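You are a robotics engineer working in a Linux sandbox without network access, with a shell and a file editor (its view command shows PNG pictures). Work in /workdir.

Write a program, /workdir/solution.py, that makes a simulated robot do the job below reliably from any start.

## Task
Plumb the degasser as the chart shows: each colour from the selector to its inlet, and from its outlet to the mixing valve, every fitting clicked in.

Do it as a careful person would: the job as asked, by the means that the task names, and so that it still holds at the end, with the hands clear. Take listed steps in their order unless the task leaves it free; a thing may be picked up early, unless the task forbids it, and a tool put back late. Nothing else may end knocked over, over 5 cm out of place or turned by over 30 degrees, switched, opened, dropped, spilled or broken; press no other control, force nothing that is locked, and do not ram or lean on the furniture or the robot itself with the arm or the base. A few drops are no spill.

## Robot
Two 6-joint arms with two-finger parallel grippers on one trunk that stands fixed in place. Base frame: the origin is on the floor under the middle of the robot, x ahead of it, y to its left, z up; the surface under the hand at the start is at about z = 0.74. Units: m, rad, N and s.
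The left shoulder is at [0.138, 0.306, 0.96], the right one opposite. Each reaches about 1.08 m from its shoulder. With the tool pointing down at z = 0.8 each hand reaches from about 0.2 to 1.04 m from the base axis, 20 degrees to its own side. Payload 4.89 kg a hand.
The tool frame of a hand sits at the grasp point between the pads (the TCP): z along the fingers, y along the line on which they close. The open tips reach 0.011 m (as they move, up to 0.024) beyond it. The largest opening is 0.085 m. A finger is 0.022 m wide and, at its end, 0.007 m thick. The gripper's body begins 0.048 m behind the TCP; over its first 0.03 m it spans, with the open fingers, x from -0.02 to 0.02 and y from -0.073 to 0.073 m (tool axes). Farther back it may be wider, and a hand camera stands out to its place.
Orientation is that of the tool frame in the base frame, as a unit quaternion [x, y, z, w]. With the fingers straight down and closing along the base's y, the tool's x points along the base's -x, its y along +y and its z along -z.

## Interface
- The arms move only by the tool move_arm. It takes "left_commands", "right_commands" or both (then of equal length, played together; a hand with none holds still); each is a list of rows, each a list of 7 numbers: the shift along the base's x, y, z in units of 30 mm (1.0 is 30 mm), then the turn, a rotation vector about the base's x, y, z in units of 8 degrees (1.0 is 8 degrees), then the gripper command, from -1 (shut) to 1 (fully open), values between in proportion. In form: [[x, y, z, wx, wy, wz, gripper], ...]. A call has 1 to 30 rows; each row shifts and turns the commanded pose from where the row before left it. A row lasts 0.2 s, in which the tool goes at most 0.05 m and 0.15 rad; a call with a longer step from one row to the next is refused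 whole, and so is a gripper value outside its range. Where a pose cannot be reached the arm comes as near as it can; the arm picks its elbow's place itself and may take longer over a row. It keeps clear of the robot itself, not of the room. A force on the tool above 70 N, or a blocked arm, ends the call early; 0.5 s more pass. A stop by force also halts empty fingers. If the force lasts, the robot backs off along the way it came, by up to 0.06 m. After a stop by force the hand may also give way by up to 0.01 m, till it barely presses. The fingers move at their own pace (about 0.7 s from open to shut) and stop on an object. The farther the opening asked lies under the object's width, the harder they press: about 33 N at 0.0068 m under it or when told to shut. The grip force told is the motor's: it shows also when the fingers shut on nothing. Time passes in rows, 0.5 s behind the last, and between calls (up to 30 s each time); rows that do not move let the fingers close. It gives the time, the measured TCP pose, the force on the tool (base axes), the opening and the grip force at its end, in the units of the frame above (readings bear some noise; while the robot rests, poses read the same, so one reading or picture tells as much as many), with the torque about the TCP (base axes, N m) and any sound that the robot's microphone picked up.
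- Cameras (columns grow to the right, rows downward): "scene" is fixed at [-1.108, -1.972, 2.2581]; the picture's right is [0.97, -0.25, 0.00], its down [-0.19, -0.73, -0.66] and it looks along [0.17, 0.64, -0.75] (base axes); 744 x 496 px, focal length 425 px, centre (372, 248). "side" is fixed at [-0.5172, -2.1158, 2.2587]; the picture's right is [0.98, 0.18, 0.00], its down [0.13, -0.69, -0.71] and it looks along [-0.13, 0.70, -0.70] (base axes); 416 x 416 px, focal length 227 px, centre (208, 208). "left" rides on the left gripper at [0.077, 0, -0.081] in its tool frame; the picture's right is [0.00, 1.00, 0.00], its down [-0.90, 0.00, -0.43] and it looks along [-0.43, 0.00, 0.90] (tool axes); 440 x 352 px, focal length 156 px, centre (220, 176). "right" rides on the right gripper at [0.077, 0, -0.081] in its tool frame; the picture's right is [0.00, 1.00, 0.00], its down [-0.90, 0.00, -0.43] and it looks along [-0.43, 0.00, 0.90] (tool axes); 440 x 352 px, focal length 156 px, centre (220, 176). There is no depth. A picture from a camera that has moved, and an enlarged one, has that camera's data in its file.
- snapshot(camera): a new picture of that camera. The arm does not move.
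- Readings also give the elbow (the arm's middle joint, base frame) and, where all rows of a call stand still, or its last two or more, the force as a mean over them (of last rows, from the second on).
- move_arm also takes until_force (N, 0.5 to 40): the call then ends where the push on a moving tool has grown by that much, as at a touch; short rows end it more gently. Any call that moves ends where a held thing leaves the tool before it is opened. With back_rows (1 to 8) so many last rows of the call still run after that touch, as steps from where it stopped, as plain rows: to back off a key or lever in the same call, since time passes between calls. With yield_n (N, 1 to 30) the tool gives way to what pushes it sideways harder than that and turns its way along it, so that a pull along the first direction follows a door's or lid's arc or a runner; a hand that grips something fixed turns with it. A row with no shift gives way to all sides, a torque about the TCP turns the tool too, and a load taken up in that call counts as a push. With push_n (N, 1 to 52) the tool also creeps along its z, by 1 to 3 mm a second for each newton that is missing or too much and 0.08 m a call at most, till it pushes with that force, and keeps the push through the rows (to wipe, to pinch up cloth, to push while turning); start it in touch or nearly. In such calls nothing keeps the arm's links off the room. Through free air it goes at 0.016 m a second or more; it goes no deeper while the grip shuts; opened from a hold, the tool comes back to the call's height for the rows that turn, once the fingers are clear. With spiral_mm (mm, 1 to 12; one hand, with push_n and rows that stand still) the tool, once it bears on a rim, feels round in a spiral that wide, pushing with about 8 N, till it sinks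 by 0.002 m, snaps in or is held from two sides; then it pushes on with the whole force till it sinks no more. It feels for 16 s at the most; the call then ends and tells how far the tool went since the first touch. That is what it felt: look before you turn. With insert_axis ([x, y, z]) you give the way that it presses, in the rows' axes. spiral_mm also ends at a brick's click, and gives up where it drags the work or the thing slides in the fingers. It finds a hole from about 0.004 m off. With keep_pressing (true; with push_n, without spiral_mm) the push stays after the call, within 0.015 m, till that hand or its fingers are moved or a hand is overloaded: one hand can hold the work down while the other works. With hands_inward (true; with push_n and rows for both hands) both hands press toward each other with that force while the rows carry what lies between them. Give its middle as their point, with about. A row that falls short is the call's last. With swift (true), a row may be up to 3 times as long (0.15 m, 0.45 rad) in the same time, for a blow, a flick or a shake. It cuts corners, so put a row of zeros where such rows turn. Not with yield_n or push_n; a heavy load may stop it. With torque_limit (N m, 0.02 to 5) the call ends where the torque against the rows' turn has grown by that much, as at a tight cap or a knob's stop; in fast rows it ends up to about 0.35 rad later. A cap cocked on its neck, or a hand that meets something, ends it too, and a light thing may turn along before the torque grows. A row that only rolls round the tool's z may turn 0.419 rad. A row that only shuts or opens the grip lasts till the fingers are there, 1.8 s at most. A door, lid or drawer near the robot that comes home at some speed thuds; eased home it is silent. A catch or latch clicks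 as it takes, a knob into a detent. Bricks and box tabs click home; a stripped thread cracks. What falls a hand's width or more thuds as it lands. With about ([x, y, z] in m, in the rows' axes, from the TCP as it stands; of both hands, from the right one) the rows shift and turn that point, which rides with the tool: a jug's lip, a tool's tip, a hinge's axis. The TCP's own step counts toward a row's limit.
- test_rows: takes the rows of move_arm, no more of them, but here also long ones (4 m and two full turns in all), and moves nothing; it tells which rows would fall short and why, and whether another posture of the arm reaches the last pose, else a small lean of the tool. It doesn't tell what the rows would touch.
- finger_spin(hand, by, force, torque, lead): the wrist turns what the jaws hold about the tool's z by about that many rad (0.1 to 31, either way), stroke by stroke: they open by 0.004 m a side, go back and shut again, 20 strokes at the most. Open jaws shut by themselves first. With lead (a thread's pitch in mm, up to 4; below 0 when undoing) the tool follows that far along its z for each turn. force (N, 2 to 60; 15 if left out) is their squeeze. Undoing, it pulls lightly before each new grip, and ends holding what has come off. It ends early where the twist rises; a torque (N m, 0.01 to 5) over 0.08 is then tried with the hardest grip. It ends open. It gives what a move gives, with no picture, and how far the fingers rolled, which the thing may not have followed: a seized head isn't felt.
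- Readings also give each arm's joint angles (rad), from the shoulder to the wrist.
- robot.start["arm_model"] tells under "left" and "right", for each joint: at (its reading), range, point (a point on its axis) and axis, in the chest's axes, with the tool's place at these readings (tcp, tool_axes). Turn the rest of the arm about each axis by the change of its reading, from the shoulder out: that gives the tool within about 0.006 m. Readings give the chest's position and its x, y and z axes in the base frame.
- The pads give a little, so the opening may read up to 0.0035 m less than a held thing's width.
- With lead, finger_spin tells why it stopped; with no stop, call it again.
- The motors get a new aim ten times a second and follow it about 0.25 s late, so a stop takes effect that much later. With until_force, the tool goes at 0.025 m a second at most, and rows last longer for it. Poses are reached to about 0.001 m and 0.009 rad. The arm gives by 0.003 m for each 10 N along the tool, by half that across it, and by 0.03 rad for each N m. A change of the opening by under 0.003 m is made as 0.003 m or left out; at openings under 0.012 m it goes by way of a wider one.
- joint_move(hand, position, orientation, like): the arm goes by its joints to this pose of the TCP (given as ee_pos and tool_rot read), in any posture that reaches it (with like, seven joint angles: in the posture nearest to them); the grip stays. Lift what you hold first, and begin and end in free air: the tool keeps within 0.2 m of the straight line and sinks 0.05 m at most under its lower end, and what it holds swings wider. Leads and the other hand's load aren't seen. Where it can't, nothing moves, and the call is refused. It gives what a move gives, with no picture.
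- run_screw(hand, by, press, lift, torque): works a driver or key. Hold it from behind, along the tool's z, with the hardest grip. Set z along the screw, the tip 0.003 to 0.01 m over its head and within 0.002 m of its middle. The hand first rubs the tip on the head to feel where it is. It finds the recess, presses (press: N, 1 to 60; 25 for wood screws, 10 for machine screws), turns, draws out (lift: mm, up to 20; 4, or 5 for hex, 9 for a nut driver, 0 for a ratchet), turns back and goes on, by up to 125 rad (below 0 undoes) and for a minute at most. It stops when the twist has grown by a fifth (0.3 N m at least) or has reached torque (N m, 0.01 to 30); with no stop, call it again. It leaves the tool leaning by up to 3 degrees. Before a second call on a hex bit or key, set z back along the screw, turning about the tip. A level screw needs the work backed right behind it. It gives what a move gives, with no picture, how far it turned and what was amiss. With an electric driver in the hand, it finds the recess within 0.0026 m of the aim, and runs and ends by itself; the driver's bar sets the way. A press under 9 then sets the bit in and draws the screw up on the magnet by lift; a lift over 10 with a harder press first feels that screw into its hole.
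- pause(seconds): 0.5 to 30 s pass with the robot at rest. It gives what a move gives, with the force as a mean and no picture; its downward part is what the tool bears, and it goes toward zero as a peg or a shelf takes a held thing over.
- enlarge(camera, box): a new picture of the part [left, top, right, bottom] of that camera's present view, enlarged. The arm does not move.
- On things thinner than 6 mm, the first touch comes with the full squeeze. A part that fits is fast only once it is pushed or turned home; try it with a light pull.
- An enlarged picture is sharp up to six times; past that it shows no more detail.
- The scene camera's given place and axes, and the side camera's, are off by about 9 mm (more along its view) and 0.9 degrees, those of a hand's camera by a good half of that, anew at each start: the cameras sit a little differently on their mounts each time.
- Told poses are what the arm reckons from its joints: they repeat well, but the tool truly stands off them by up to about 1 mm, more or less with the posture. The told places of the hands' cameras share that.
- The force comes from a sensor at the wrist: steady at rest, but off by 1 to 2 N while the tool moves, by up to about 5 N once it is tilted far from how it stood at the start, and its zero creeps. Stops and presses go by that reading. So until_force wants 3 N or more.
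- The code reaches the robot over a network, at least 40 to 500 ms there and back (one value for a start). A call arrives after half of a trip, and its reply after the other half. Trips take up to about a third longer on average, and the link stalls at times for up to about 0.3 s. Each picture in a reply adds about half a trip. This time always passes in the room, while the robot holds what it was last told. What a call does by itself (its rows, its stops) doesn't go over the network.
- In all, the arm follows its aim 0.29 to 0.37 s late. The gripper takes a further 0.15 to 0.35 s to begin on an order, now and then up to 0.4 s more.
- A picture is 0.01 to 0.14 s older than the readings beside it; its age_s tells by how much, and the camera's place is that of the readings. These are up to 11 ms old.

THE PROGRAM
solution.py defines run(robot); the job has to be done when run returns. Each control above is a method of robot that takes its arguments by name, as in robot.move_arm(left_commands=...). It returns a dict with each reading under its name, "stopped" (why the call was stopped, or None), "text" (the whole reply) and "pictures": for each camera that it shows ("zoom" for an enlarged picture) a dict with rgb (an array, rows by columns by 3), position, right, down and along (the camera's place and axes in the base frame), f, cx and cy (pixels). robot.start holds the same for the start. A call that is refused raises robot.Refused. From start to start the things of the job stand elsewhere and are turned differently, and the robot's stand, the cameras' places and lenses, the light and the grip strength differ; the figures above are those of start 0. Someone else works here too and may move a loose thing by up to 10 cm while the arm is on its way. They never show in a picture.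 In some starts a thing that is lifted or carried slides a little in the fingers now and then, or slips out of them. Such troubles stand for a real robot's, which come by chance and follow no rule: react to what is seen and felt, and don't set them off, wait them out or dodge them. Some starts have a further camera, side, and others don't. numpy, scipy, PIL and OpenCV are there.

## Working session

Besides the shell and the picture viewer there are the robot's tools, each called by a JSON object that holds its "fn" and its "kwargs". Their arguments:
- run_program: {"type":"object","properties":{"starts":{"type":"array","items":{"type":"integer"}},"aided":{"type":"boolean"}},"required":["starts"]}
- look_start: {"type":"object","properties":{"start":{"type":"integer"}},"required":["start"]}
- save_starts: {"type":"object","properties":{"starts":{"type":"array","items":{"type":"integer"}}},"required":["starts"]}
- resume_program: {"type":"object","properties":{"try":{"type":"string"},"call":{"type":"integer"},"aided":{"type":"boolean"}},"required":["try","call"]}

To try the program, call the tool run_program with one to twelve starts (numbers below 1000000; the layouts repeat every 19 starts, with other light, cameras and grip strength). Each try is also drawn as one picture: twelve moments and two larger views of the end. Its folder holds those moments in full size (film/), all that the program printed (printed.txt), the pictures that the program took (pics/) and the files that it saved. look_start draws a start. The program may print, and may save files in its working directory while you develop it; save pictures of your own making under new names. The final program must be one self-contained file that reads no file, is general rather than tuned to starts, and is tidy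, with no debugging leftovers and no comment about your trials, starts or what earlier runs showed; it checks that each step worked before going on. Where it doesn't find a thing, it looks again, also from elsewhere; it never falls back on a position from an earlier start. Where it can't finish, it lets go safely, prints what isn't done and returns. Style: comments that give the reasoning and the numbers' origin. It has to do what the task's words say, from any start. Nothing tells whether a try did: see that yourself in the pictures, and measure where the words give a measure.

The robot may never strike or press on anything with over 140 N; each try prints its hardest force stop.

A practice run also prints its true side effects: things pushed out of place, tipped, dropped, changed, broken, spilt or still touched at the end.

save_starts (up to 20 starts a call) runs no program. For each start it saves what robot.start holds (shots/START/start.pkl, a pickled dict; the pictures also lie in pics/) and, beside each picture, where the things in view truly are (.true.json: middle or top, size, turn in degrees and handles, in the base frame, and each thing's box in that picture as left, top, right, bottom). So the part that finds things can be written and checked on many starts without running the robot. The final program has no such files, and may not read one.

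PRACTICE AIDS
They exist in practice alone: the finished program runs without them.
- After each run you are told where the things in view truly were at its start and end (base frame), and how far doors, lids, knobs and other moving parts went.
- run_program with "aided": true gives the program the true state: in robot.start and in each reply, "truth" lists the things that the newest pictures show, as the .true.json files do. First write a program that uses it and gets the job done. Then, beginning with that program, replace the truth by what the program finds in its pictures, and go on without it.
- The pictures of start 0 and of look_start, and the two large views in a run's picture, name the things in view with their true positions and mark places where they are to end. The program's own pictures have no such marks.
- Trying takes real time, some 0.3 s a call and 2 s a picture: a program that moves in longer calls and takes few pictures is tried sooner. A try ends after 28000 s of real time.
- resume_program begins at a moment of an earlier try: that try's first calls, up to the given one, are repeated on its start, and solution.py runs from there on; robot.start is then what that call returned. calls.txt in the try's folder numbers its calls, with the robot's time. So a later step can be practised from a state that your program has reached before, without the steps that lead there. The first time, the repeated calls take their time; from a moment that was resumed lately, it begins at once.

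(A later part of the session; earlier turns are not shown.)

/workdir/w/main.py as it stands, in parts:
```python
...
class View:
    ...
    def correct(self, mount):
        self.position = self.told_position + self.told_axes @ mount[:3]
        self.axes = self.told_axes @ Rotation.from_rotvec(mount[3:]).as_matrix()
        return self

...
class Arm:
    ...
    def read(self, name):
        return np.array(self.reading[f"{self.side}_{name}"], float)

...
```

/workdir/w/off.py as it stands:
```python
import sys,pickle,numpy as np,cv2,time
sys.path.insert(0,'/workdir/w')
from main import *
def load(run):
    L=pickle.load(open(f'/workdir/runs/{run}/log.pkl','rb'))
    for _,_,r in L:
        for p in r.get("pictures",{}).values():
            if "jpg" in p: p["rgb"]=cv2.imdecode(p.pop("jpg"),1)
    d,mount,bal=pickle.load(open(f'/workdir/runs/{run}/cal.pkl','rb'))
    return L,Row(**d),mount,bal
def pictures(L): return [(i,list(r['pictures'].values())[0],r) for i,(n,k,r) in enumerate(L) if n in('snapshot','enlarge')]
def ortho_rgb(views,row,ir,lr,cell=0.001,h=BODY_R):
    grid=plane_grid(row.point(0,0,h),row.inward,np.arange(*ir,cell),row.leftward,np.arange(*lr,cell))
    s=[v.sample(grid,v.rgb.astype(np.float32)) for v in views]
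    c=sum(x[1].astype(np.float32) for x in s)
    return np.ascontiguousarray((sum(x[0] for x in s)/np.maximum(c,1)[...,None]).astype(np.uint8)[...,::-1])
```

```bash
cd /workdir; head -c 5000 runs/010_start0/notes.txt; echo; tail -2 runs/010_start0/notes.txt; echo ------; head -c 7000 runs/010_start17/notes.txt
```

```text
== port 0 attempt 0 call 16
loose [([-64.0, 190.0], 20, np.float32(0.85)), ([-49.0, 138.0], 20, np.float32(0.84)), ([-114.0, -251.0], 25, np.float32(0.82)), ([-88.0, -298.0], 25, np.float32(0.8))]
pairing [[100, 100], [100, 100], [41, 36]] [[7820, 6694], [5740, 6551], [41, 36]]
lying [-67.0, 188.5, 7.0] 16.3 -0.2 0.92 ([-67.4, 187.6, 6.5], 16.0, 90)
grip 14.0 33.2 [ 0.2  -0.02  0.31]
hand [-0.7, 0.3, 0.4] -0.2 -0.9 0.85 true ([-0.6, -0.2, -0.6], 0, 90)
STOPPED stopped in row 5 (left hand): the held thing left the tool; the commanded pose is now the measured one 27
lost
== port 0 attempt 1 call 32
loose [([-57.0, 190.0], 20, np.float32(0.85)), ([-48.0, 138.0], 20, np.float32(0.83)), ([-114.0, -250.0], 30, np.float32(0.81)), ([-88.0, -299.0], 25, np.float32(0.8))]
pairing [[120, 120], [120, 120], [43, 39]] [[7871, 6824], [5774, 6716], [41, 33]]
lying [-60.1, 189.3, 6.9] 16.1 0.2 0.93 ([-60.4, 188.6, 6.5], 16.0, 90)
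grip 14.0 33.0 [0.27 0.34 0.4 ]
hand [-1.2, 0.1, 0.7] -0.1 -1.0 0.82 true ([-0.9, 0.8, -1.0], 0, 90)
hand [-1.5, 0.5, 1.0] -0.8 1.2 0.75 true ([-1.6, 0.9, -1.3], 0, 90)
probe 4.6 [-7.8 -0.4  1.8] None None
push -1.0 6.1 [-14.33  -1.02   3.04] None 14.0
push -3.0 10.2 [-7.91 -0.65  1.95] snap 14.0
eased 10.0 [-0.66  0.07  0.33]
== port 3 attempt 0 call 54
loose [([-47.0, 135.0], -5, np.float32(0.85)), ([-115.0, -250.0], 30, np.float32(0.8)), ([-88.0, -297.0], 30, np.float32(0.79))]
pairing [[47, 42], [120, 121], [120, 120]] [[26, 40], [8684, 6077], [10596, 8111]]
lying [-49.6, 135.3, 6.8] -5.2 -0.6 0.91 ([-50.3, 134.6, 6.5], -5.0, 90)
grip 14.0 33.0 [ 0.14 -0.03  0.49]
hand [-2.6, 0.3, 0.4] -0.2 -1.9 0.81 true ([-1.6, -0.1, -1.6], 0, 90)
hand [-1.9, 0.7, 0.8] -0.6 2.5 0.71 true ([-1.4, -0.1, -1.6], 0, 90)
probe 5.1 [-6.3 -0.1  2.2] None None
push -1.0 6.8 [-13.73  -0.88   3.02] None 14.0
push -3.0 10.8 [-8.95 -0.67  1.76] snap 14.0
eased 10.8 [-3.12  0.51 -1.39]
== port 5 attempt 0 call 76
loose [([-78.0, -85.0], -10, np.float32(0.82)), ([-113.0, 67.0], 20, np.float32(0.82)), ([-89.0, 18.0], 25, np.float32(0.79)), ([-62.0, -35.0], -20, np.float32(0.74))]
pairing [[29, 22], [46, 47], [44, 43]] [[25, 21], [26, 27], [24, 23]]
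lying [-92.5, 16.6, 7.2] 24.9 -0.0 0.91 ([-93.2, 16.5, 6.5], 25.0, 90)
grip 14.0 32.6 [-0.22  0.06  0.28]
hand [-6.1, 0.4, 2.6] -0.3 -2.3 0.76 true ([-1.3, 0.3, -1.6], 0, 90)
hand [-4.7, 0.5, 9.6] 0.7 28.3 0.72 true ([-1.9, 0.2, -1.8], 0, 90)
probe 5.5 [-6.3 -3.2  1.2] None None
push -1.0 7.0 [-13.54  -2.17   2.7 ] None 14.0
push -3.0 10.8 [-8.5  -2.61  1.24] snap 14.0
eased 10.8 [-3.96 -2.86 -1.62]
== port 1 attempt 0 call 98
loose [([-111.0, 71.0], 5, np.float32(0.82)), ([-77.0, -85.0], -10, np.float32(0.8)), ([-61.0, -35.0], -20, np.float32(0.73))]
pairing [[44, 49], [120, 79], [91, 99]] [[22, 44], [121, 38], [51, 58]]
lying [-114.4, 71.3, 7.2] 8.2 -0.5 0.9 ([-115.3, 71.5, 6.5], 8.0, 90)
grip 14.0 33.0 [0.23 0.1  0.27]
hand [-8.1, 0.4, 4.4] 0.6 -2.0 0.7 true ([-1.5, 0.3, -1.6], 1, 91)
hand [-4.2, 0.3, 2.6] 0.0 3.1 0.7 true ([-0.9, 0.4, -1.6], 1, 91)
probe 5.2 [-0.8 -0.7  0.2] stopped in row 7 (left hand): the force on the tool changed by as much as was asked; the commanded pose now lies on the row's line, as far along as the tool got None
push -1.0 6.6 [-14.03   1.19   5.6 ] None 13.6
push -3.0 10.9 [-8.65 -0.79  4.27] snap 13.6
eased 10.9 [-3.42  0.4   1.03]
== port 11 attempt 0 call 120
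loose [([-90.0, 258.0], -5, np.float32(0.9)), ([-61.0, -181.0], -5, np.float32(0.89)), ([-80.0, 311.0], -5, np.float32(0.88)), ([-55.0, -127.0], -5, np.float32(0.86))]
pairing [[100, 100], [32, 24], [100, 100]] [[7656, 8900], [32, 24], [6581, 7464]]
lying [-62.2, -180.4, 7.4] -6.6 -0.6 0.9 ([-114.9, -250.5, 6.5], 29.0, 90)
grip 14.0 33.7 [-0.14  0.04  0.17]
hand [-1.1, 0.9, 0.1] 0.2 -0.9 0.83 true ([-45.1, -75.1, -0.6], 36, 90)
hand [-0.8, 0.7, 1.4] 0.5 2.2 0.69 true ([-18.4, -35.7, -66.9], 29, 90)
probe 5.2 [-7.5  1.7  1.1] None None
push -1.0 6.7 [-13.05   2.97   2.76] None 14.0
push -3.0 7.3 [-15.85   2.45   3.23] None 14.0
push -5.0 11.2 [-11.58   2.53   2.94] snap 14.0
eased 11.1 [-2.88  1.54  1.48]
== port 8 attempt 0 call 143
loose [([-90.0, 259.0], -5, np.float32(0.89)), ([-81.0, 312.0], -10, np.float32(0.89)), ([-54.0, -126.0], 10, np.float32(0.86))]
pairing [[120, 121], [120, 120], [51, 27]] [[7626, 6736], [10056, 8409], [30, 25]]
lying [-55.0, -125.3, 7.2] 10.5 -0.1 0.89 ([-80.1, -84.4, 6.5], -11.0, 90)
grip 14.0 32.8 [ 0.2  -0.38  0.42]
hand [1.2, 0.6, -1.9] 0.2 -0.0 0.87 true ([-17.8, 45.9, -1.2], -22, 90)
hand [0.3, 0.7, -0.4] 0.9 2.7 0.71 true ([-9.8, 11.6, -67.7], -11, 90)
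probe 5.4 [-7.9 -0.2  1.9] None None
push -1.0 7.0 [-14.44   1.24   3.42] None 14.0
push -3.0 10.8 [-10.39   0.62   1.92] snap 14.0
eased 10.8 [-4.01  0.34 -1.21]
== port 6 attempt 0 call 165
loose [([-78.0, -85.0], -10, np.float32(0.81)), ([-61.0, -35.0], -20, np.float32(0.75))]
lying [-64.5, -32.8, 7.6] -15.5 0.1 0.92 ([-65.2, -33.4, 6.5], -16.0, 90)
grip 14.0 32.6 [-0.63 -0.03  0.47]
hand [-5.4, 1.0, 1.5] 
eased 9.5 [-0.83 -2.01  0.59]
real 671 cpu 37
------
== port 0 attempt 0 call 16
loose [([-92.0, 166.0], 30, np.float32(0.86)), ([-63.0, 121.0], 35, np.float32(0.86)), ([-59.0, -285.0], -20, np.float32(0.83)), ([-43.0, -234.0], -20, np.float32(0.81))]
pairing [[100, 100], [100, 100], [33, 34]] [[3565, 4115], [4295, 5177], [32, 33]]
lying [-94.1, 164.9, 7.0] 29.4 -0.8 0.91 ([-95.5, 165.0, 6.8], 30.0, 90)
grip 14.0 33.3 [-0.38  0.46  0.06]
hand [-0.3, -0.7, -0.1] -0.5 -0.2 0.83 true ([-1.6, 0.2, -0.3], 1, 90)
hand [-2.8, -0.7, 2.4] 0.2 -0.0 0.73 true ([-1.3, -0.4, -0.8], 0, 90)
probe 4.4 [-7.  -0.5  0.9] None None
push -1.0 5.9 [-13.4    0.39   2.29] None 14.0
push -3.0 6.8 [-16.7    1.08   2.73] None 14.0
push -5.0 10.8 [-13.42   0.4    2.45] snap 14.0
eased 10.6 [-1.55 -1.87 -0.22]
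== port 3 attempt 0 call 39
loose [([-51.0, 121.0], 25, np.float32(0.87)), ([-60.0, -284.0], -20, np.float32(0.83)), ([-43.0, -234.0], -20, np.float32(0.81))]
pairing [[49, 34], [120, 120], [120, 121]] [[23, 33], [6514, 5030], [4686, 4288]]
lying [-53.6, 119.8, 7.2] 24.0 -0.8 0.9 ([-54.5, 120.0, 6.8], 25.0, 90)
grip 14.0 33.3 [-0.09  0.17  0.  ]
hand [-0.4, -0.7, -0.5] -0.7 -0.1 0.83 true ([-1.3, 0.5, -0.7], 0, 90)
hand [-1.6, -1.0, 1.7] -0.9 1.8 0.67 true ([-1.4, -0.6, -0.7], 0, 90)
probe 4.8 [-7.2 -0.7  0.2] None None
push -1.0 6.3 [-14.23   0.47   1.35] None 14.0
push -3.0 10.6 [-9.73  1.02 -0.26] snap 14.0
eased 10.5 [-1.78  0.3  -1.47]
== port 5 attempt 0 call 61
loose [([-93.0, -78.0], 5, np.float32(0.88)), ([-99.0, -24.0], 5, np.float32(0.84)), ([-98.0, 19.0], -15, np.float32(0.81)), ([-87.0, 68.0], -30, np.float32(0.78))]
pairing [[100, 97], [100, 100], [37, 31]] [[175, 151], [84, 96], [29, 31]]
lying [-100.2, 19.4, 6.7] -18.1 -0.3 0.92 ([-101.5, 20.0, 6.8], -18.0, 90)
grip 14.0 32.4 [-0.26  0.59  0.02]
hand [-4.6, 0.4, 2.5] 0.8 -1.0 0.78 true ([-1.2, -0.2, -0.5], 0, 90)
hand [-3.9, -0.2, 8.5] -0.3 21.8 0.8 true ([-1.6, -0.2, -0.5], 0, 90)
probe 5.2 [-7.5 -1.1  0.7] None None
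push -1.0 6.8 [-14.61   0.29   1.55] None 14.0
push -3.0 10.9 [-8.76  0.03 -0.44] snap 14.0
eased 10.9 [-4.6   0.27 -0.75]
== port 1 attempt 0 call 83
loose [([-93.0, -78.0], 5, np.float32(0.88)), ([-99.0, -24.0], 5, np.float32(0.85)), ([-83.0, 69.0], -25, np.float32(0.79))]
pairing [[120, 103], [75, 120], [48, 31]] [[119, 63], [35, 178], [26, 31]]
lying [-86.7, 70.7, 7.2] -25.5 -0.3 0.92 ([-87.5, 71.0, 6.8], -26.0, 90)
grip 14.0 32.6 [ 0.08  0.39 -0.25]
hand [-6.6, -0.0, 4.3] 1.4 -0.3 0.73 true ([-1.4, -0.7, -0.1], 1, 91)
hand [-2.4, -0.4, 2.5] 0.5 1.7 0.72 true ([-1.3, 0.3, 0.1], 0, 91)
probe 5.1 [-1.3  0.9 -0.7] stopped in row 7 (left hand): the force on the tool changed by as much as was asked; the commanded pose now lies on the row's line, as far along as the tool got None
push -1.0 6.4 [-14.     0.74   2.37] None 14.0
push -3.0 10.8 [-8.76  1.01  0.43] snap 14.0
eased 10.7 [-2.99  1.1  -0.63]
== port 11 attempt 0 call 105
loose [([-57.0, 325.0], 20, np.float32(0.91)), ([-43.0, 272.0], 15, np.float32(0.89)), ([-68.0, -162.0], 5, np.float32(0.88)), ([-85.0, -116.0], 15, np.float32(0.85))]
pairing [[100, 100], [100, 100], [37, 21]] [[6610, 6244], [6168, 8368], [30, 20]]
lying [-70.4, -161.9, 7.3] 6.5 -1.3 0.9 ([-47.4, -232.0, 6.8], -15.0, 90)
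grip 14.0 33.2 [-0.13  0.63 -0.72]
hand [-0.2, -0.3, -0.6] 1.0 -0.2 0.83 true ([14.3, -72.6, -0.5], -21, 90)
hand [-2.1, 0.0, 1.9] 0.9 1.5 0.67 true ([5.1, -21.4, -66.3], -14, 90)
probe 5.3 [-7.3  1.  -0.4] None None
push -1.0 6.7 [-13.23   2.35   0.28] None 14.0
push -3.0 10.9 [-9.97  2.06 -0.6 ] snap 14.0
eased 10.9 [-3.83 -0.79 -1.56]
== port 8 attempt 0 call 127
loose [([-59.0, 324.0], 15, np.float32(0.89)), ([-82.0, -113.0], 10, np.float32(0.87)), ([-43.0, 273.0], 20, np.float32(0.87))]
pairing [[120, 121], [45, 22], [120, 121]] [[9007, 5785], [22, 19], [6731, 6435]]
lying [-84.0, -113.2, 7.1] 10.3 -0.3 0.91 ([-96.5, -77.0, 6.8], 6.0, 90)
grip 13.6 33.0 [-0.16  0.05 -0.47]
hand [-0.1, -0.6, -1.5] -0.2 -0.3 0.83 true ([-7.0, 37.6, -1.1], -4, 90)
hand [-0.3, 0.2, -0.5] 1.1 3.2 0.7 true ([-26.3, 17.8, -67.2], 6, 90)
probe 5.5 [-6.7  0.2  0.6] None None
push -1.0 7.3 [-13.88   1.9    1.72] None 13.6
push -3.0 11.2 [-11.77   1.89   0.99] snap 13.6
eased 11.1 [-4.05  1.18 -2.22]
== port 6 attempt 0 call 149
loose [([-93.0, -78.0], 5, np.float32(0.87)), ([-99.0, -24.0], 5, np.float32(0.84))]
lying [-100.8, -24.0, 6.5] 5.9 -0.4 0.9 ([-101.5, -24.0, 6.8], 6.0, 90)
grip 14.0 32.6 [-0.4   0.78 -0.5 ]
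hand [-4.4, -0.4, 0.7] -0.1 -1.4 0.77 true ([-1.7, -0.1, -1.5], 0, 90)
hand [-3.9, -0.2, 1.8] -0.3 1.9 0.67 true ([-1.6, -0.1, -1.4], 0, 90)
probe 5.6 [-7.  -0.5  0.3] None None
push -1.0 7.2 [-14.78   0.58   1.28] None 14.0
push -3.0 11.4 [-8.98  0.51 -0.07] snap 14.0
eased 11.4 [-4.4   0.39 -2.66]
== port 10 attempt 0 call 171
loose [([-93.0, -79.0], 5, np.float32(0.87))]
lying [-94.8, -79.0, 7.0] 5.9 -0.4 0.91 ([-95.5, -79.0, 6.8], 6.0, 90)
grip 14.0 32.6 [-0.5   0.41 -0.47]
hand [-3.5, -0.3, -0.3] -1.4 1.0 0.77 true ([-2.7, -0.1, -1.5], -1, 91)
hand [-0.6, 0.1, -1.2] 0.2 3.4 0.68 true ([-2.5, 0.2, -1.2], -1, 91)
probe 6.2 [-6.9  3.2 -0.3] None None
push -1.0 7.9 [-13.27   4.97   1.15] None 14.0
push -3.0 8.5 [-16.27   5.87   1.74] None 14.0
push -5.0 12.5 [-11.44   4.31   1.15] snap 14.0
eased 12.4 [-3.8   3.06 -3.37]
== port 7 attempt 0 call 194
loose [([-58.0, 324.0], 15, np.float32(0.91)), ([-43.0, 273.0], 20, np.float32(0.9))]
lying [-44.5, 272.3, 7.1] 16.7 -0.5 0.86 ([-45.5, 273.0, 6.8], 17.0, 90)
grip 14.0 33.3 [-0.67  0.42 -0.2 ]
hand [-1.4, 0.0, -1.7] 2.2 -6.7 0.75 true ([-1.6, 0.1, -2.4], -1, 90)
HEARD pop 205
hand [1.0, 0.4, 0.9] 0.5 13.5 0.82 true ([-1.6, 0.2, -2.7], 0, 90)
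probe 1.4 [-2.1  0.7 -0.6] stopped in row 6 (left hand): the force on the tool changed by as much as was asked; the commanded pose now lies on the row's line, as far along as the tool got None
hand [1.3, 0.3, -0.1] 0.7 12.4 0.75 true ([-1.6, -0.0, -2.3], 0, 91)
== port 7 attempt 1 call 216
loose [([-92.0, -57.0], -25, np.float32(0.9)), ([-87.0, 255.0], 70, np.float32(0.89))]
lying [-93.2, -56.3, 8.0] -27.5 -5.8 0.89 ([-94.5, -56.0, 7.8], -27.0, 84)
grip 14.0 32.7 [-0.58  0.89 -0.2 ]
hand [2.4, -0.0, -0.1] 0.5 -3.3 0.68 true ([2.6, -0.2, -0.9], 0, 87)
hand [-2.7, -0.2, 8.9] 0.1 8.4 0.81 true ([2.2, -0.4, -0.9], 0, 87)
probe 2.3 [-1.1  0.7 -1. ] stopped in row 7 (left hand): the force on the tool changed by as much as was asked; the commanded pose now lies on the row's line, as far along as the tool got None
hand [1.7, -0.4, 1.4] -0.2 -2.0 0.7 true ([2.4, 0.3, -0.5], 0, 87)
== port 7 attempt 2 call 238
loose [([-86.0, 255.0], 65, np.float32(0.91)), ([-87.0, -57.0], -40, np.float32(0.89))]
lying [-89.5, -53.3, 8.9] -36.7 -7.1 0.89 ([-90.5, -53.0, 7.8], -35.0, 84)
grip 14.0 32.6 [-1.66  1.74  1.79]
hand [-2.8, 0.5, 1.6] 1.4 -4.3 0.71 true ([-0.4, -0.0, -1.7], 2, 88)
hand [-3.2, -0.3, 3.3] 0.5 -1.1 0.65 true ([0.2, -0.1, -1.2], 1, 88)
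probe 4.0 [-1.3  0.7 -0.9] stopped in row 7 (left hand): the force on the tool changed by as much as was asked; the com
```

View /workdir/runs/010_start17/film.png

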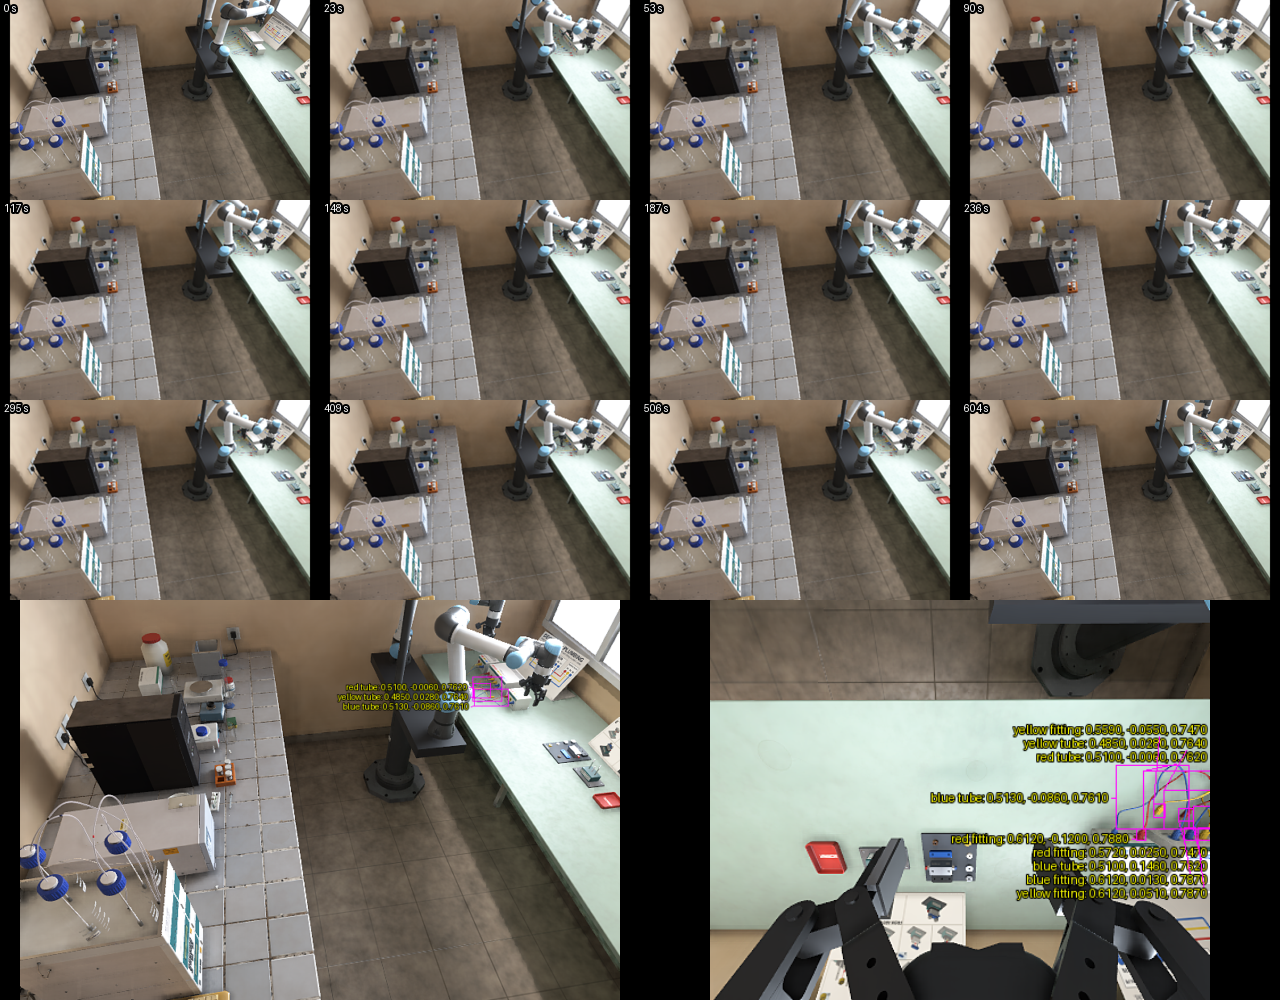

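```bash
cd /workdir/w && cat > sv.py <<'E'
from off import *
# usage: sv.py run [first last]  -> montage of surveys
run=sys.argv[1]
L,row,mount,bal=load(run)
P=pictures(L)
ims=[]
for (i,p,r),(i2,p2,r2) in zip(P,P[1:]):
    if L[i][1].get('box')==[0,0,250,200]:
        v=[View(q,bal).correct(mount) for q in (p,p2)]
        im=ortho_rgb(v,row,(-0.34,0.05),(-0.42,0.42),0.0013)
        im=np.ascontiguousarray(im[::-1,::-1]); cv2.putText(im,str(i),(5,20),0,0.7,(255,255,255),2)
        ims.append(im)
a,b=(int(sys.argv[2]),int(sys.argv[3])) if len(sys.argv)>2 else (0,99)
ims=ims[a:b]
while len(ims)%3: ims.append(ims[0]*0)
cv2.imwrite('/tmp/a.png',np.vstack([np.hstack(ims[i:i+3]) for i in range(0,len(ims),3)]))
E
python3 sv.py 010_start17; grep -h -A0 -E "HEARD|STOPPED|lost|gone|touch|==" ../runs/010_start17/notes.txt | cut -c1-150 | tail -12;  for s in 5 9; do echo; grep -h -E "HEARD|STOPPED|lost|gone|touch|==" ../runs/010_start$s/notes.txt | cut -c1-130; done
```

```text
--
== port 7 attempt 1 call 216
--
== port 7 attempt 2 call 238
--
== port 2 attempt 0 call 261
--
== port 4 attempt 0 call 283
--
HEARD pop 295
--
== port 9 attempt 0 call 305

== port 0 attempt 0 call 16
== port 3 attempt 0 call 38
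== port 5 attempt 0 call 60
== port 1 attempt 0 call 82
== port 1 attempt 1 call 104
== port 11 attempt 0 call 126
== port 8 attempt 0 call 148
== port 6 attempt 0 call 171
== port 10 attempt 0 call 193
== port 7 attempt 0 call 215
HEARD pop 227
== port 7 attempt 1 call 241
== port 7 attempt 2 call 263
== port 2 attempt 0 call 286
touch [-0.4, -0.2, 6.3] [-3.9  0.4  0.4]
== port 2 attempt 1 call 299
touch [0.5, 0.1, 10.0] [-0.6  1.1  0.3]
== port 2 attempt 2 call 312
touch [-0.3, -0.3, 3.4] [-0.1  1.1  1.1]
== port 2 attempt 3 call 335
== port 4 attempt 0 call 357
== port 9 attempt 0 call 379
== port 9 attempt 1 call 405

== port 0 attempt 0 call 16
== port 0 attempt 1 call 38
== port 0 attempt 2 call 60
lost
== port 0 attempt 3 call 76
== port 3 attempt 0 call 98
== port 5 attempt 0 call 120
== port 1 attempt 0 call 142
touch [0.8, -1.5, 21.8] [-2.   1.   5.9]
== port 1 attempt 1 call 155
HEARD pop 163
== port 11 attempt 0 call 179
== port 8 attempt 0 call 201
== port 6 attempt 0 call 223
== port 10 attempt 0 call 245
== port 7 attempt 0 call 267
HEARD pop 279
== port 7 attempt 1 call 293
lost
== port 7 attempt 2 call 309
== port 7 attempt 3 call 331
STOPPED stopped in row 1 (left hand): the held thing left the tool; the commanded pose is now the measured one 343
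```

View /tmp/a.png

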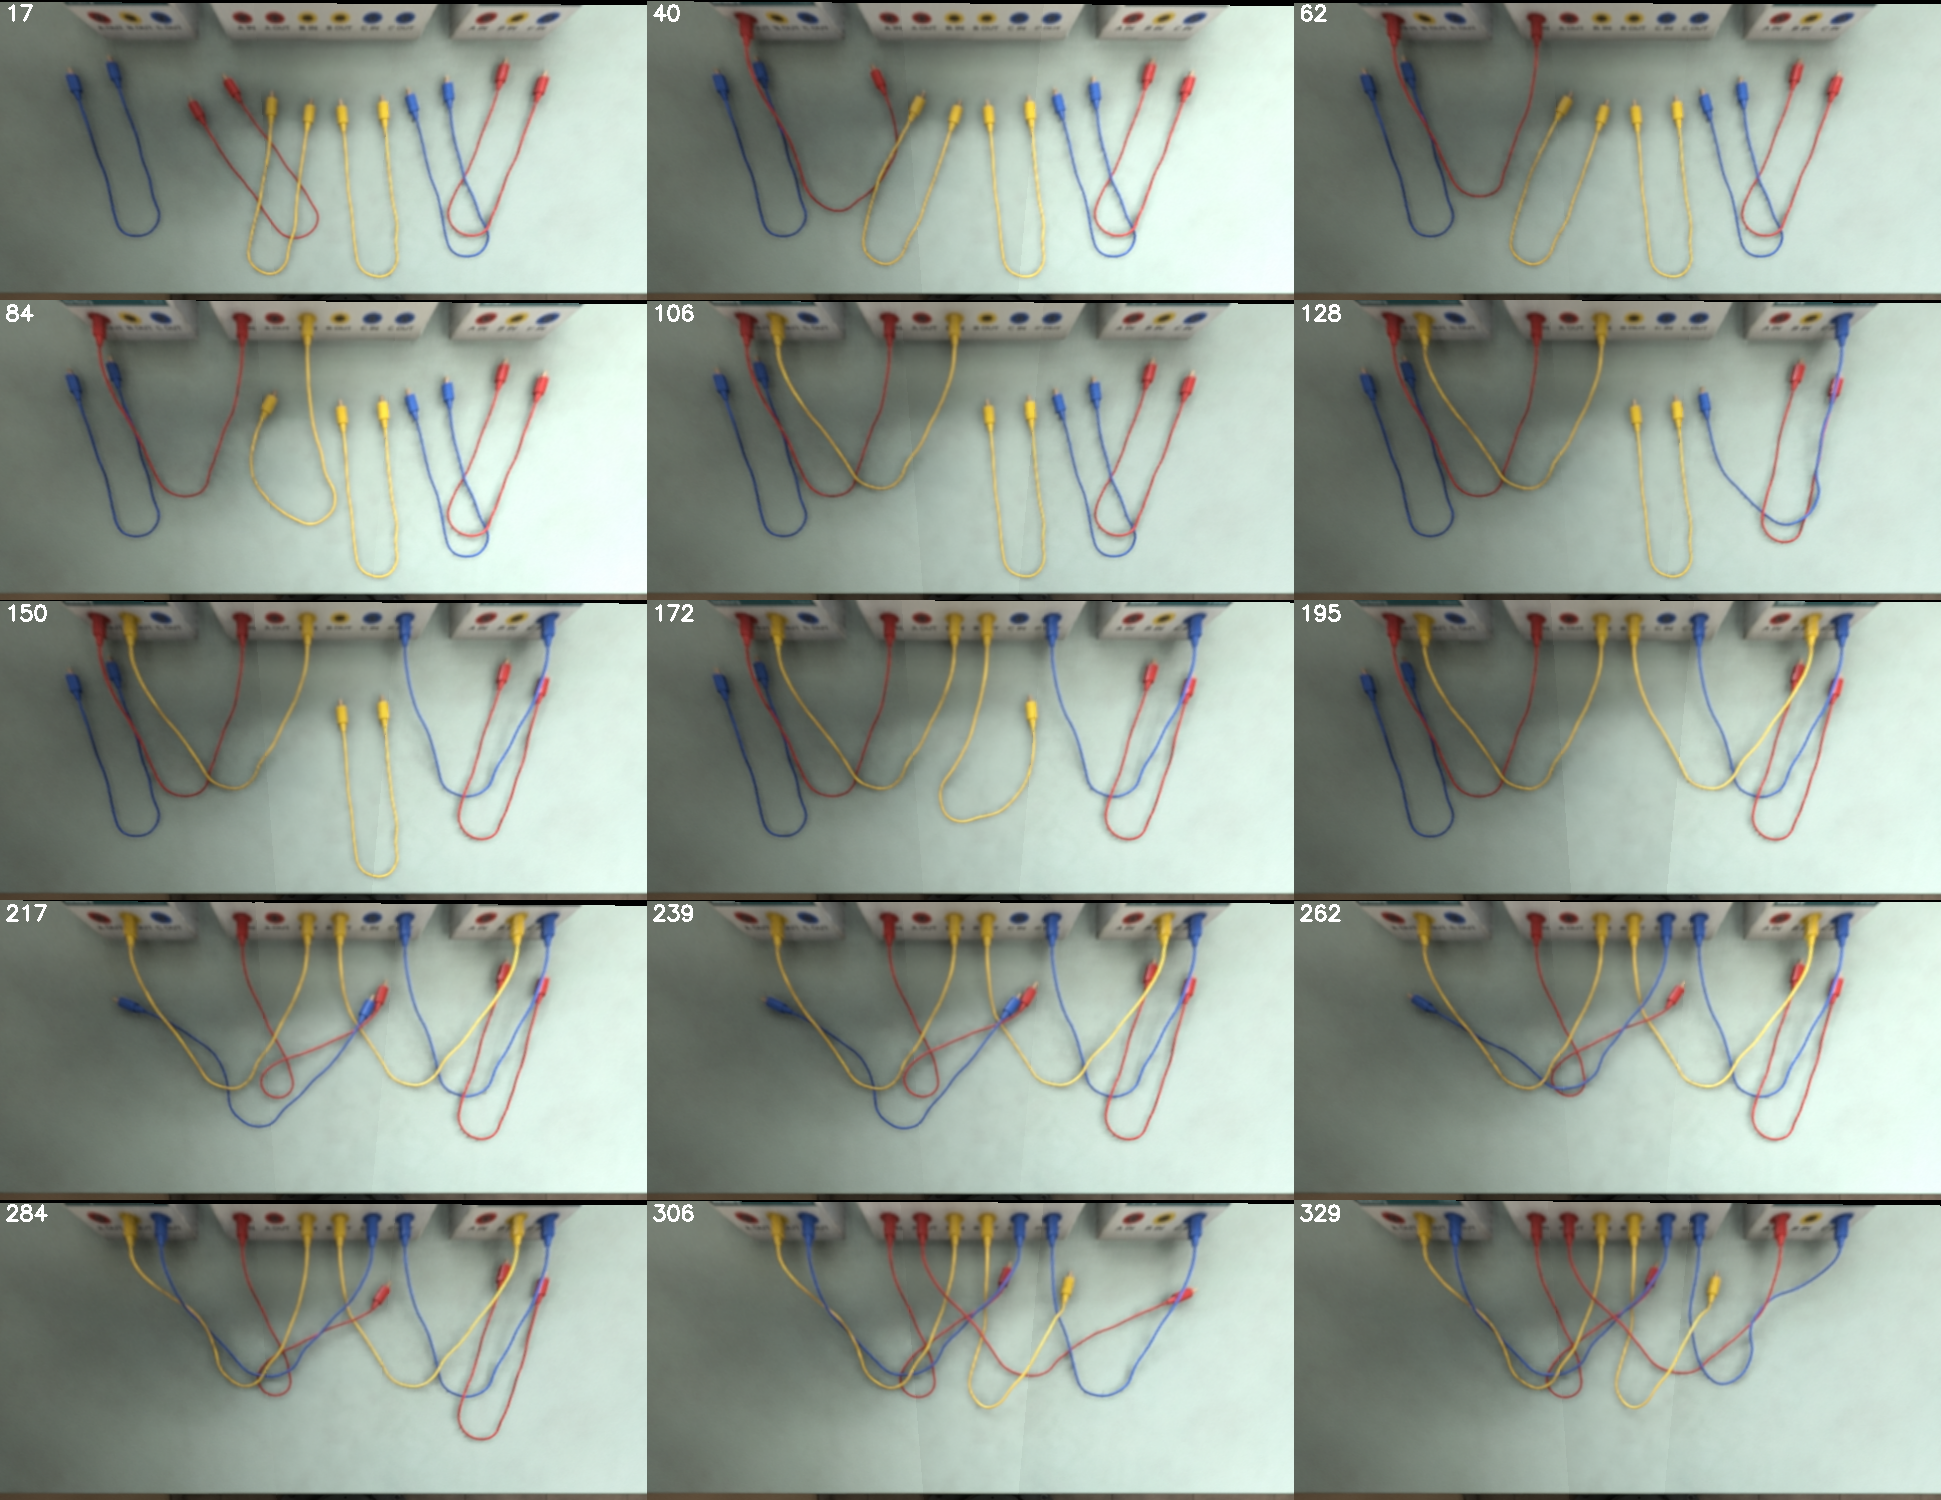

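```bash
cd /workdir/w && cat > brief.py <<'E'
import sys,re
for run in sys.argv[1:]:
    print('#',run)
    blocks=open(f'/workdir/runs/{run}/notes.txt').read().split('== ')[1:]
    for b in blocks:
        ls=b.strip().split('\n')
        if 'snap' in b and not re.search('HEARD|touch|STOPPED',b): continue
        print(ls[0])
        for l in ls[1:]:
            if l.startswith(('loose','pairing')): continue
            print('   ',re.sub(r'stopped in row.*(asked|tool got)','STOP',l)[:130])
E
python3 brief.py 010_start5 010_start9 | head -120; python3 sv.py 010_start9
```

```text
# 010_start5
port 1 attempt 0 call 82
    lying [-89.3, 90.7, 6.9] 0.7 0.4 0.91 ([-89.6, 90.7, 6.7], 1.0, 90)
    grip 14.0 30.0 [-0.22  1.78  6.32]
    hand [-5.2, -0.5, 2.0] -3.6 -5.0 0.76 true ([-0.4, -0.5, -2.8], -3, 89)
    hand [-3.9, 0.0, 1.2] -3.3 -5.7 0.75 true ([-0.7, 0.3, -2.8], -2, 89)
    probe 1.6 [0.2 0.8 1. ] STOP None
    hand [-4.7, -0.4, 4.8] -2.7 12.3 0.65 true ([-0.7, -0.5, -2.5], -1, 89)
port 7 attempt 0 call 215
    lying [-57.3, 264.8, 6.9] -24.1 -1.1 0.87 ([-57.5, 264.7, 6.7], -24.0, 90)
    grip 14.0 29.8 [0.78 0.47 1.49]
    hand [1.8, 0.8, -3.5] 1.0 0.3 0.83 true ([-1.6, 0.2, -2.1], 0, 90)
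    HEARD pop 227
    hand [-1.1, 0.0, -1.0] -0.7 -4.3 0.75 true ([-1.1, -0.6, -2.3], 0, 90)
    probe 6.4 [-0.6  0.4  1.1] STOP None
    push -1.0 7.1 [-10.99   2.17   4.69] None 14.0
    push -3.0 7.8 [-15.65   1.     4.15] None 14.0
    push -5.0 8.1 [-19.08   0.42   4.78] None 14.0
    push -7.0 8.9 [-24.59   2.49   5.13] None 14.0
    hand [1.3, -0.4, -3.2] -0.2 6.7 0.79 true ([-1.9, -0.7, -1.4], 0, 95)
port 7 attempt 1 call 241
    lying [-96.0, -66.7, 8.3] -53.9 -7.2 0.9 ([-96.7, -67.3, 7.7], -55.0, 83)
    grip 14.0 29.5 [ 0.79 -0.11  1.35]
    hand [-1.7, 0.6, 2.8] 0.2 -9.7 0.74 true ([-0.3, -0.0, 0.5], 0, 83)
    hand [-3.7, 0.4, 7.4] 0.3 -1.2 0.67 true ([-0.6, -0.4, 0.9], -1, 83)
    probe 1.0 [0.  0.9 3.7] STOP None
    hand [-0.3, 0.2, 3.8] 0.8 0.9 0.71 true ([-0.7, -0.5, 0.8], 0, 85)
port 2 attempt 0 call 286
    lying [-45.3, 282.5, 7.6] 62.6 -0.8 0.89 ([-45.5, 282.7, 6.7], 63.0, 90)
    touch [-0.4, -0.2, 6.3] [-3.9  0.4  0.4]
    grip 0.0 20.1 [-1.28 -0.81  5.48]
port 2 attempt 1 call 299
    lying [-44.1, 281.9, 6.5] 61.0 -0.0 0.89 ([-44.5, 281.7, 6.7], 61.0, 90)
    touch [0.5, 0.1, 10.0] [-0.6  1.1  0.3]
    grip 0.0 24.5 [0.08 1.09 0.74]
port 2 attempt 2 call 312
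    lying [-44.1, 281.8, 6.7] 61.0 -0.1 0.89 ([-44.5, 281.7, 6.7], 61.0, 90)
    touch [-0.3, -0.3, 3.4] [-0.1  1.1  1.1]
    grip 13.6 29.8 [0.06 1.   0.51]
    hand [4.5, -0.3, -7.9] 0.7 3.8 0.83 true ([-0.4, -0.7, -4.8], -1, 91)
    hand [-0.8, -0.1, -2.6] -0.8 -4.2 0.78 true ([-0.2, 0.3, -4.3], 0, 90)
    probe 0.3 [-0.7  0.6  1.1] STOP None
    hand [2.3, 0.2, -1.8] 0.3 20.3 0.65 true ([0.2, 0.1, -4.9], 0, 92)
port 9 attempt 0 call 379
    lying [-90.0, -290.1, 7.0] -68.4 -0.3 0.92 ([-89.8, -290.3, 6.7], -68.0, 90)
    grip 14.0 29.9 [ 0.49 -0.14  1.35]
    hand [-2.3, 0.3, -1.1] -1.6 -2.3 0.81 true ([-1.4, -0.1, -2.4], -1, 90)
    hand [-0.4, 0.1, -1.5] -0.1 -0.7 0.75 true ([-1.1, -0.3, -2.1], -1, 90)
    probe 5.5 [0.4 1.2 1.9] STOP None
    push -1.0 6.7 [-11.82   2.89   4.8 ] None 14.0
    push -3.0 7.5 [-14.44   3.12   3.79] None 14.0
    push -5.0 8.0 [-18.61   5.11   4.37] None 14.0
    push -7.0 8.1 [-23.16   4.72   4.88] None 14.0
    hand [0.2, 0.2, -1.9] 0.2 7.9 0.77 true ([-1.2, 0.1, -1.2], 1, 95)
# 010_start9
port 0 attempt 0 call 16
    lying [-140.8, 180.5, 7.4] 28.3 -1.4 0.92 ([-140.2, 181.0, 6.7], 28.0, 90)
    grip 13.9 35.5 [-0.22  0.55 -0.08]
    hand [0.3, 0.4, -0.0] 1.9 -0.1 0.73 true ([1.2, -0.9, -0.3], 0, 90)
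    hand [3.8, 0.1, -1.3] 1.7 3.9 0.7 true ([1.5, -1.0, -0.1], 0, 90)
    probe 0.8 [-2.1  4.2  0. ] STOP None
    hand [1.5, 0.4, 0.4] 2.2 4.4 0.73 true ([2.2, -1.0, 0.2], 0, 91)
port 0 attempt 1 call 38
    lying [-99.6, 259.5, 7.7] -1.9 -0.8 0.93 ([-98.0, 258.9, 6.7], -2.0, 90)
    grip 13.9 35.8 [-0.77  1.11  0.25]
    hand [-3.0, -0.1, 0.7] 2.0 -0.8 0.76 true ([1.5, -0.9, -1.7], -1, 90)
    hand [2.9, 0.3, -2.9] 1.3 4.1 0.68 true ([0.7, -1.2, -2.2], 0, 90)
    probe 0.8 [-0.7  1.   0. ] STOP None
    hand [0.5, 0.1, -0.1] 1.8 6.6 0.7 true ([1.5, -0.5, -1.7], 0, 91)
port 0 attempt 2 call 60
    lying [-100.9, 260.7, 7.9] -1.4 -2.3 0.88 ([-99.0, 260.9, 6.7], -2.0, 90)
    grip 11.5 35.8 [-0.62  1.48  3.23]
    hand [10.1, 1.3, -15.5] 0.9 2.2 0.68 true ([2.0, -1.6, -6.9], -3, 91)
    lost
port 1 attempt 0 call 142
    lying [-39.4, 76.0, 7.4] -8.4 0.4 0.88 ([-38.6, 75.7, 6.7], -8.0, 90)
    touch [0.8, -1.5, 21.8] [-2.   1.   5.9]
    grip 0.0 25.4 [-0.53  0.88  1.97]
port 1 attempt 1 call 155
    lying [-39.7, 76.1, 7.4] -8.4 0.2 0.89 ([-38.6, 75.7, 6.7], -8.0, 90)
    HEARD pop 163
    grip 13.9 35.4 [-0.54  1.82  1.4 ]
    hand [-6.2, 0.2, 5.9] 2.9 2.9 0.73 true ([1.4, -1.0, 0.3], 0, 90)
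    hand [2.0, 0.4, -0.4] 2.4 0.4 0.66 true ([1.7, -0.8, 0.3], 0, 90)
    probe 4.7 [-6.   1.8  1.7] None None
    push -1.0 6.4 [-13.82   2.65   2.66] None 13.9
    push -3.0 7.1 [-17.44   3.09   2.86] None 13.9
    push -5.0 8.9 [-15.83   1.16   1.94] None 13.9
    push -7.0 11.5 [-14.97   1.     0.47] snap 13.9
    eased 11.1 [-1.26 -2.32  1.81]
port 7 attempt 0 call 267
    lying [-41.3, 259.4, 8.0] 11.3 -2.5 0.87 ([-40.0, 259.7, 6.7], 10.0, 90)
    grip 13.9 36.1 [-0.18  0.84  0.83]
    hand [5.0, 0.9, -2.9] 2.8 2.6 0.77 true ([1.7, -0.6, -0.9], 0, 90)
    HEARD pop 279
    hand [0.1, 0.4, 1.3] 2.9 -14.9 0.36 true ([-0.5, -1.1, -5.2], 6, 40)
    probe 6.8 [-1.4  0.3 -0.3] None None
    push -1.0 8.6 [-6.25  1.32  1.31] None 13.9
    push -3.0 10.4 [-7.19  0.34  2.55] None 13.7
    push -5.0 13.1 [-6.85 -0.05  2.19] None 13.7
    push -7.0 13.6 [-9.77 -0.1   2.57] None 13.7
    hand [5.1, 2.1, -2.0] 14.3 11.1 0.41 true ([-2.0, -1.4, -6.3], 9, 27)
port 7 attempt 1 call 293
    lying [-104.7, -63.1, 8.3] -11.1 -6.2 0.88 ([-104.0, -63.1, 7.7], -15.0, 86)
    grip 12.4 34.6 [-0.36  1.93  5.5 ]
    hand [6.8, 0.9, -26.2] -4.1 -33.8 0.49 true ([0.3, -1.9, -6.0], -2, 91)
    lost
port 7 attempt 2 call 309
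    lying [-106.5, -67.6, 8.2] -17.8 -6.0 0.88 ([-106.0, -67.1, 7.7], -21.0, 86)
    grip 13.7 35.7 [-0.01  1.35  0.32]
    hand [-3.4, -0.0, 2.7] 3.7 -6.8 0.65 true ([1.5, -0.8, -1.1], -3, 86)
    hand [-1.1, 0.2, 1.8] 2.2 -0.8 0.57 true ([1.6, -0.4, -1.3], -3, 86)
    probe 0.3 [-0.6  1.1  0.8] STOP None
    hand [0.4, 0.1, 1.3] 2.4 2.9 0.68 true ([1.3, -0.4, -0.9], -1, 89)
port 7 attempt 3 call 331
    lying [-98.6, -53.1, 10.2] -30.0 -19.9 0.89 ([-98.0, -53.1, 9.7], -31.0, 71)
    grip 13.2 36.1 [1.7  2.04 2.76]
    hand [-11.0, -1.1, 11.9] 2.3 -29.0 0.71 true ([3.6, -0.3, 2.0], 4, 70)
    STOPPED stopped in row 1 (left hand): the held thing left the tool; the commanded pose is now the measured one 343
    hand [-3.7, 0.2, 7.9] 3.6 -21.0 0.56 true ([3.2, -0.1, 2.2], 4, 70)
```

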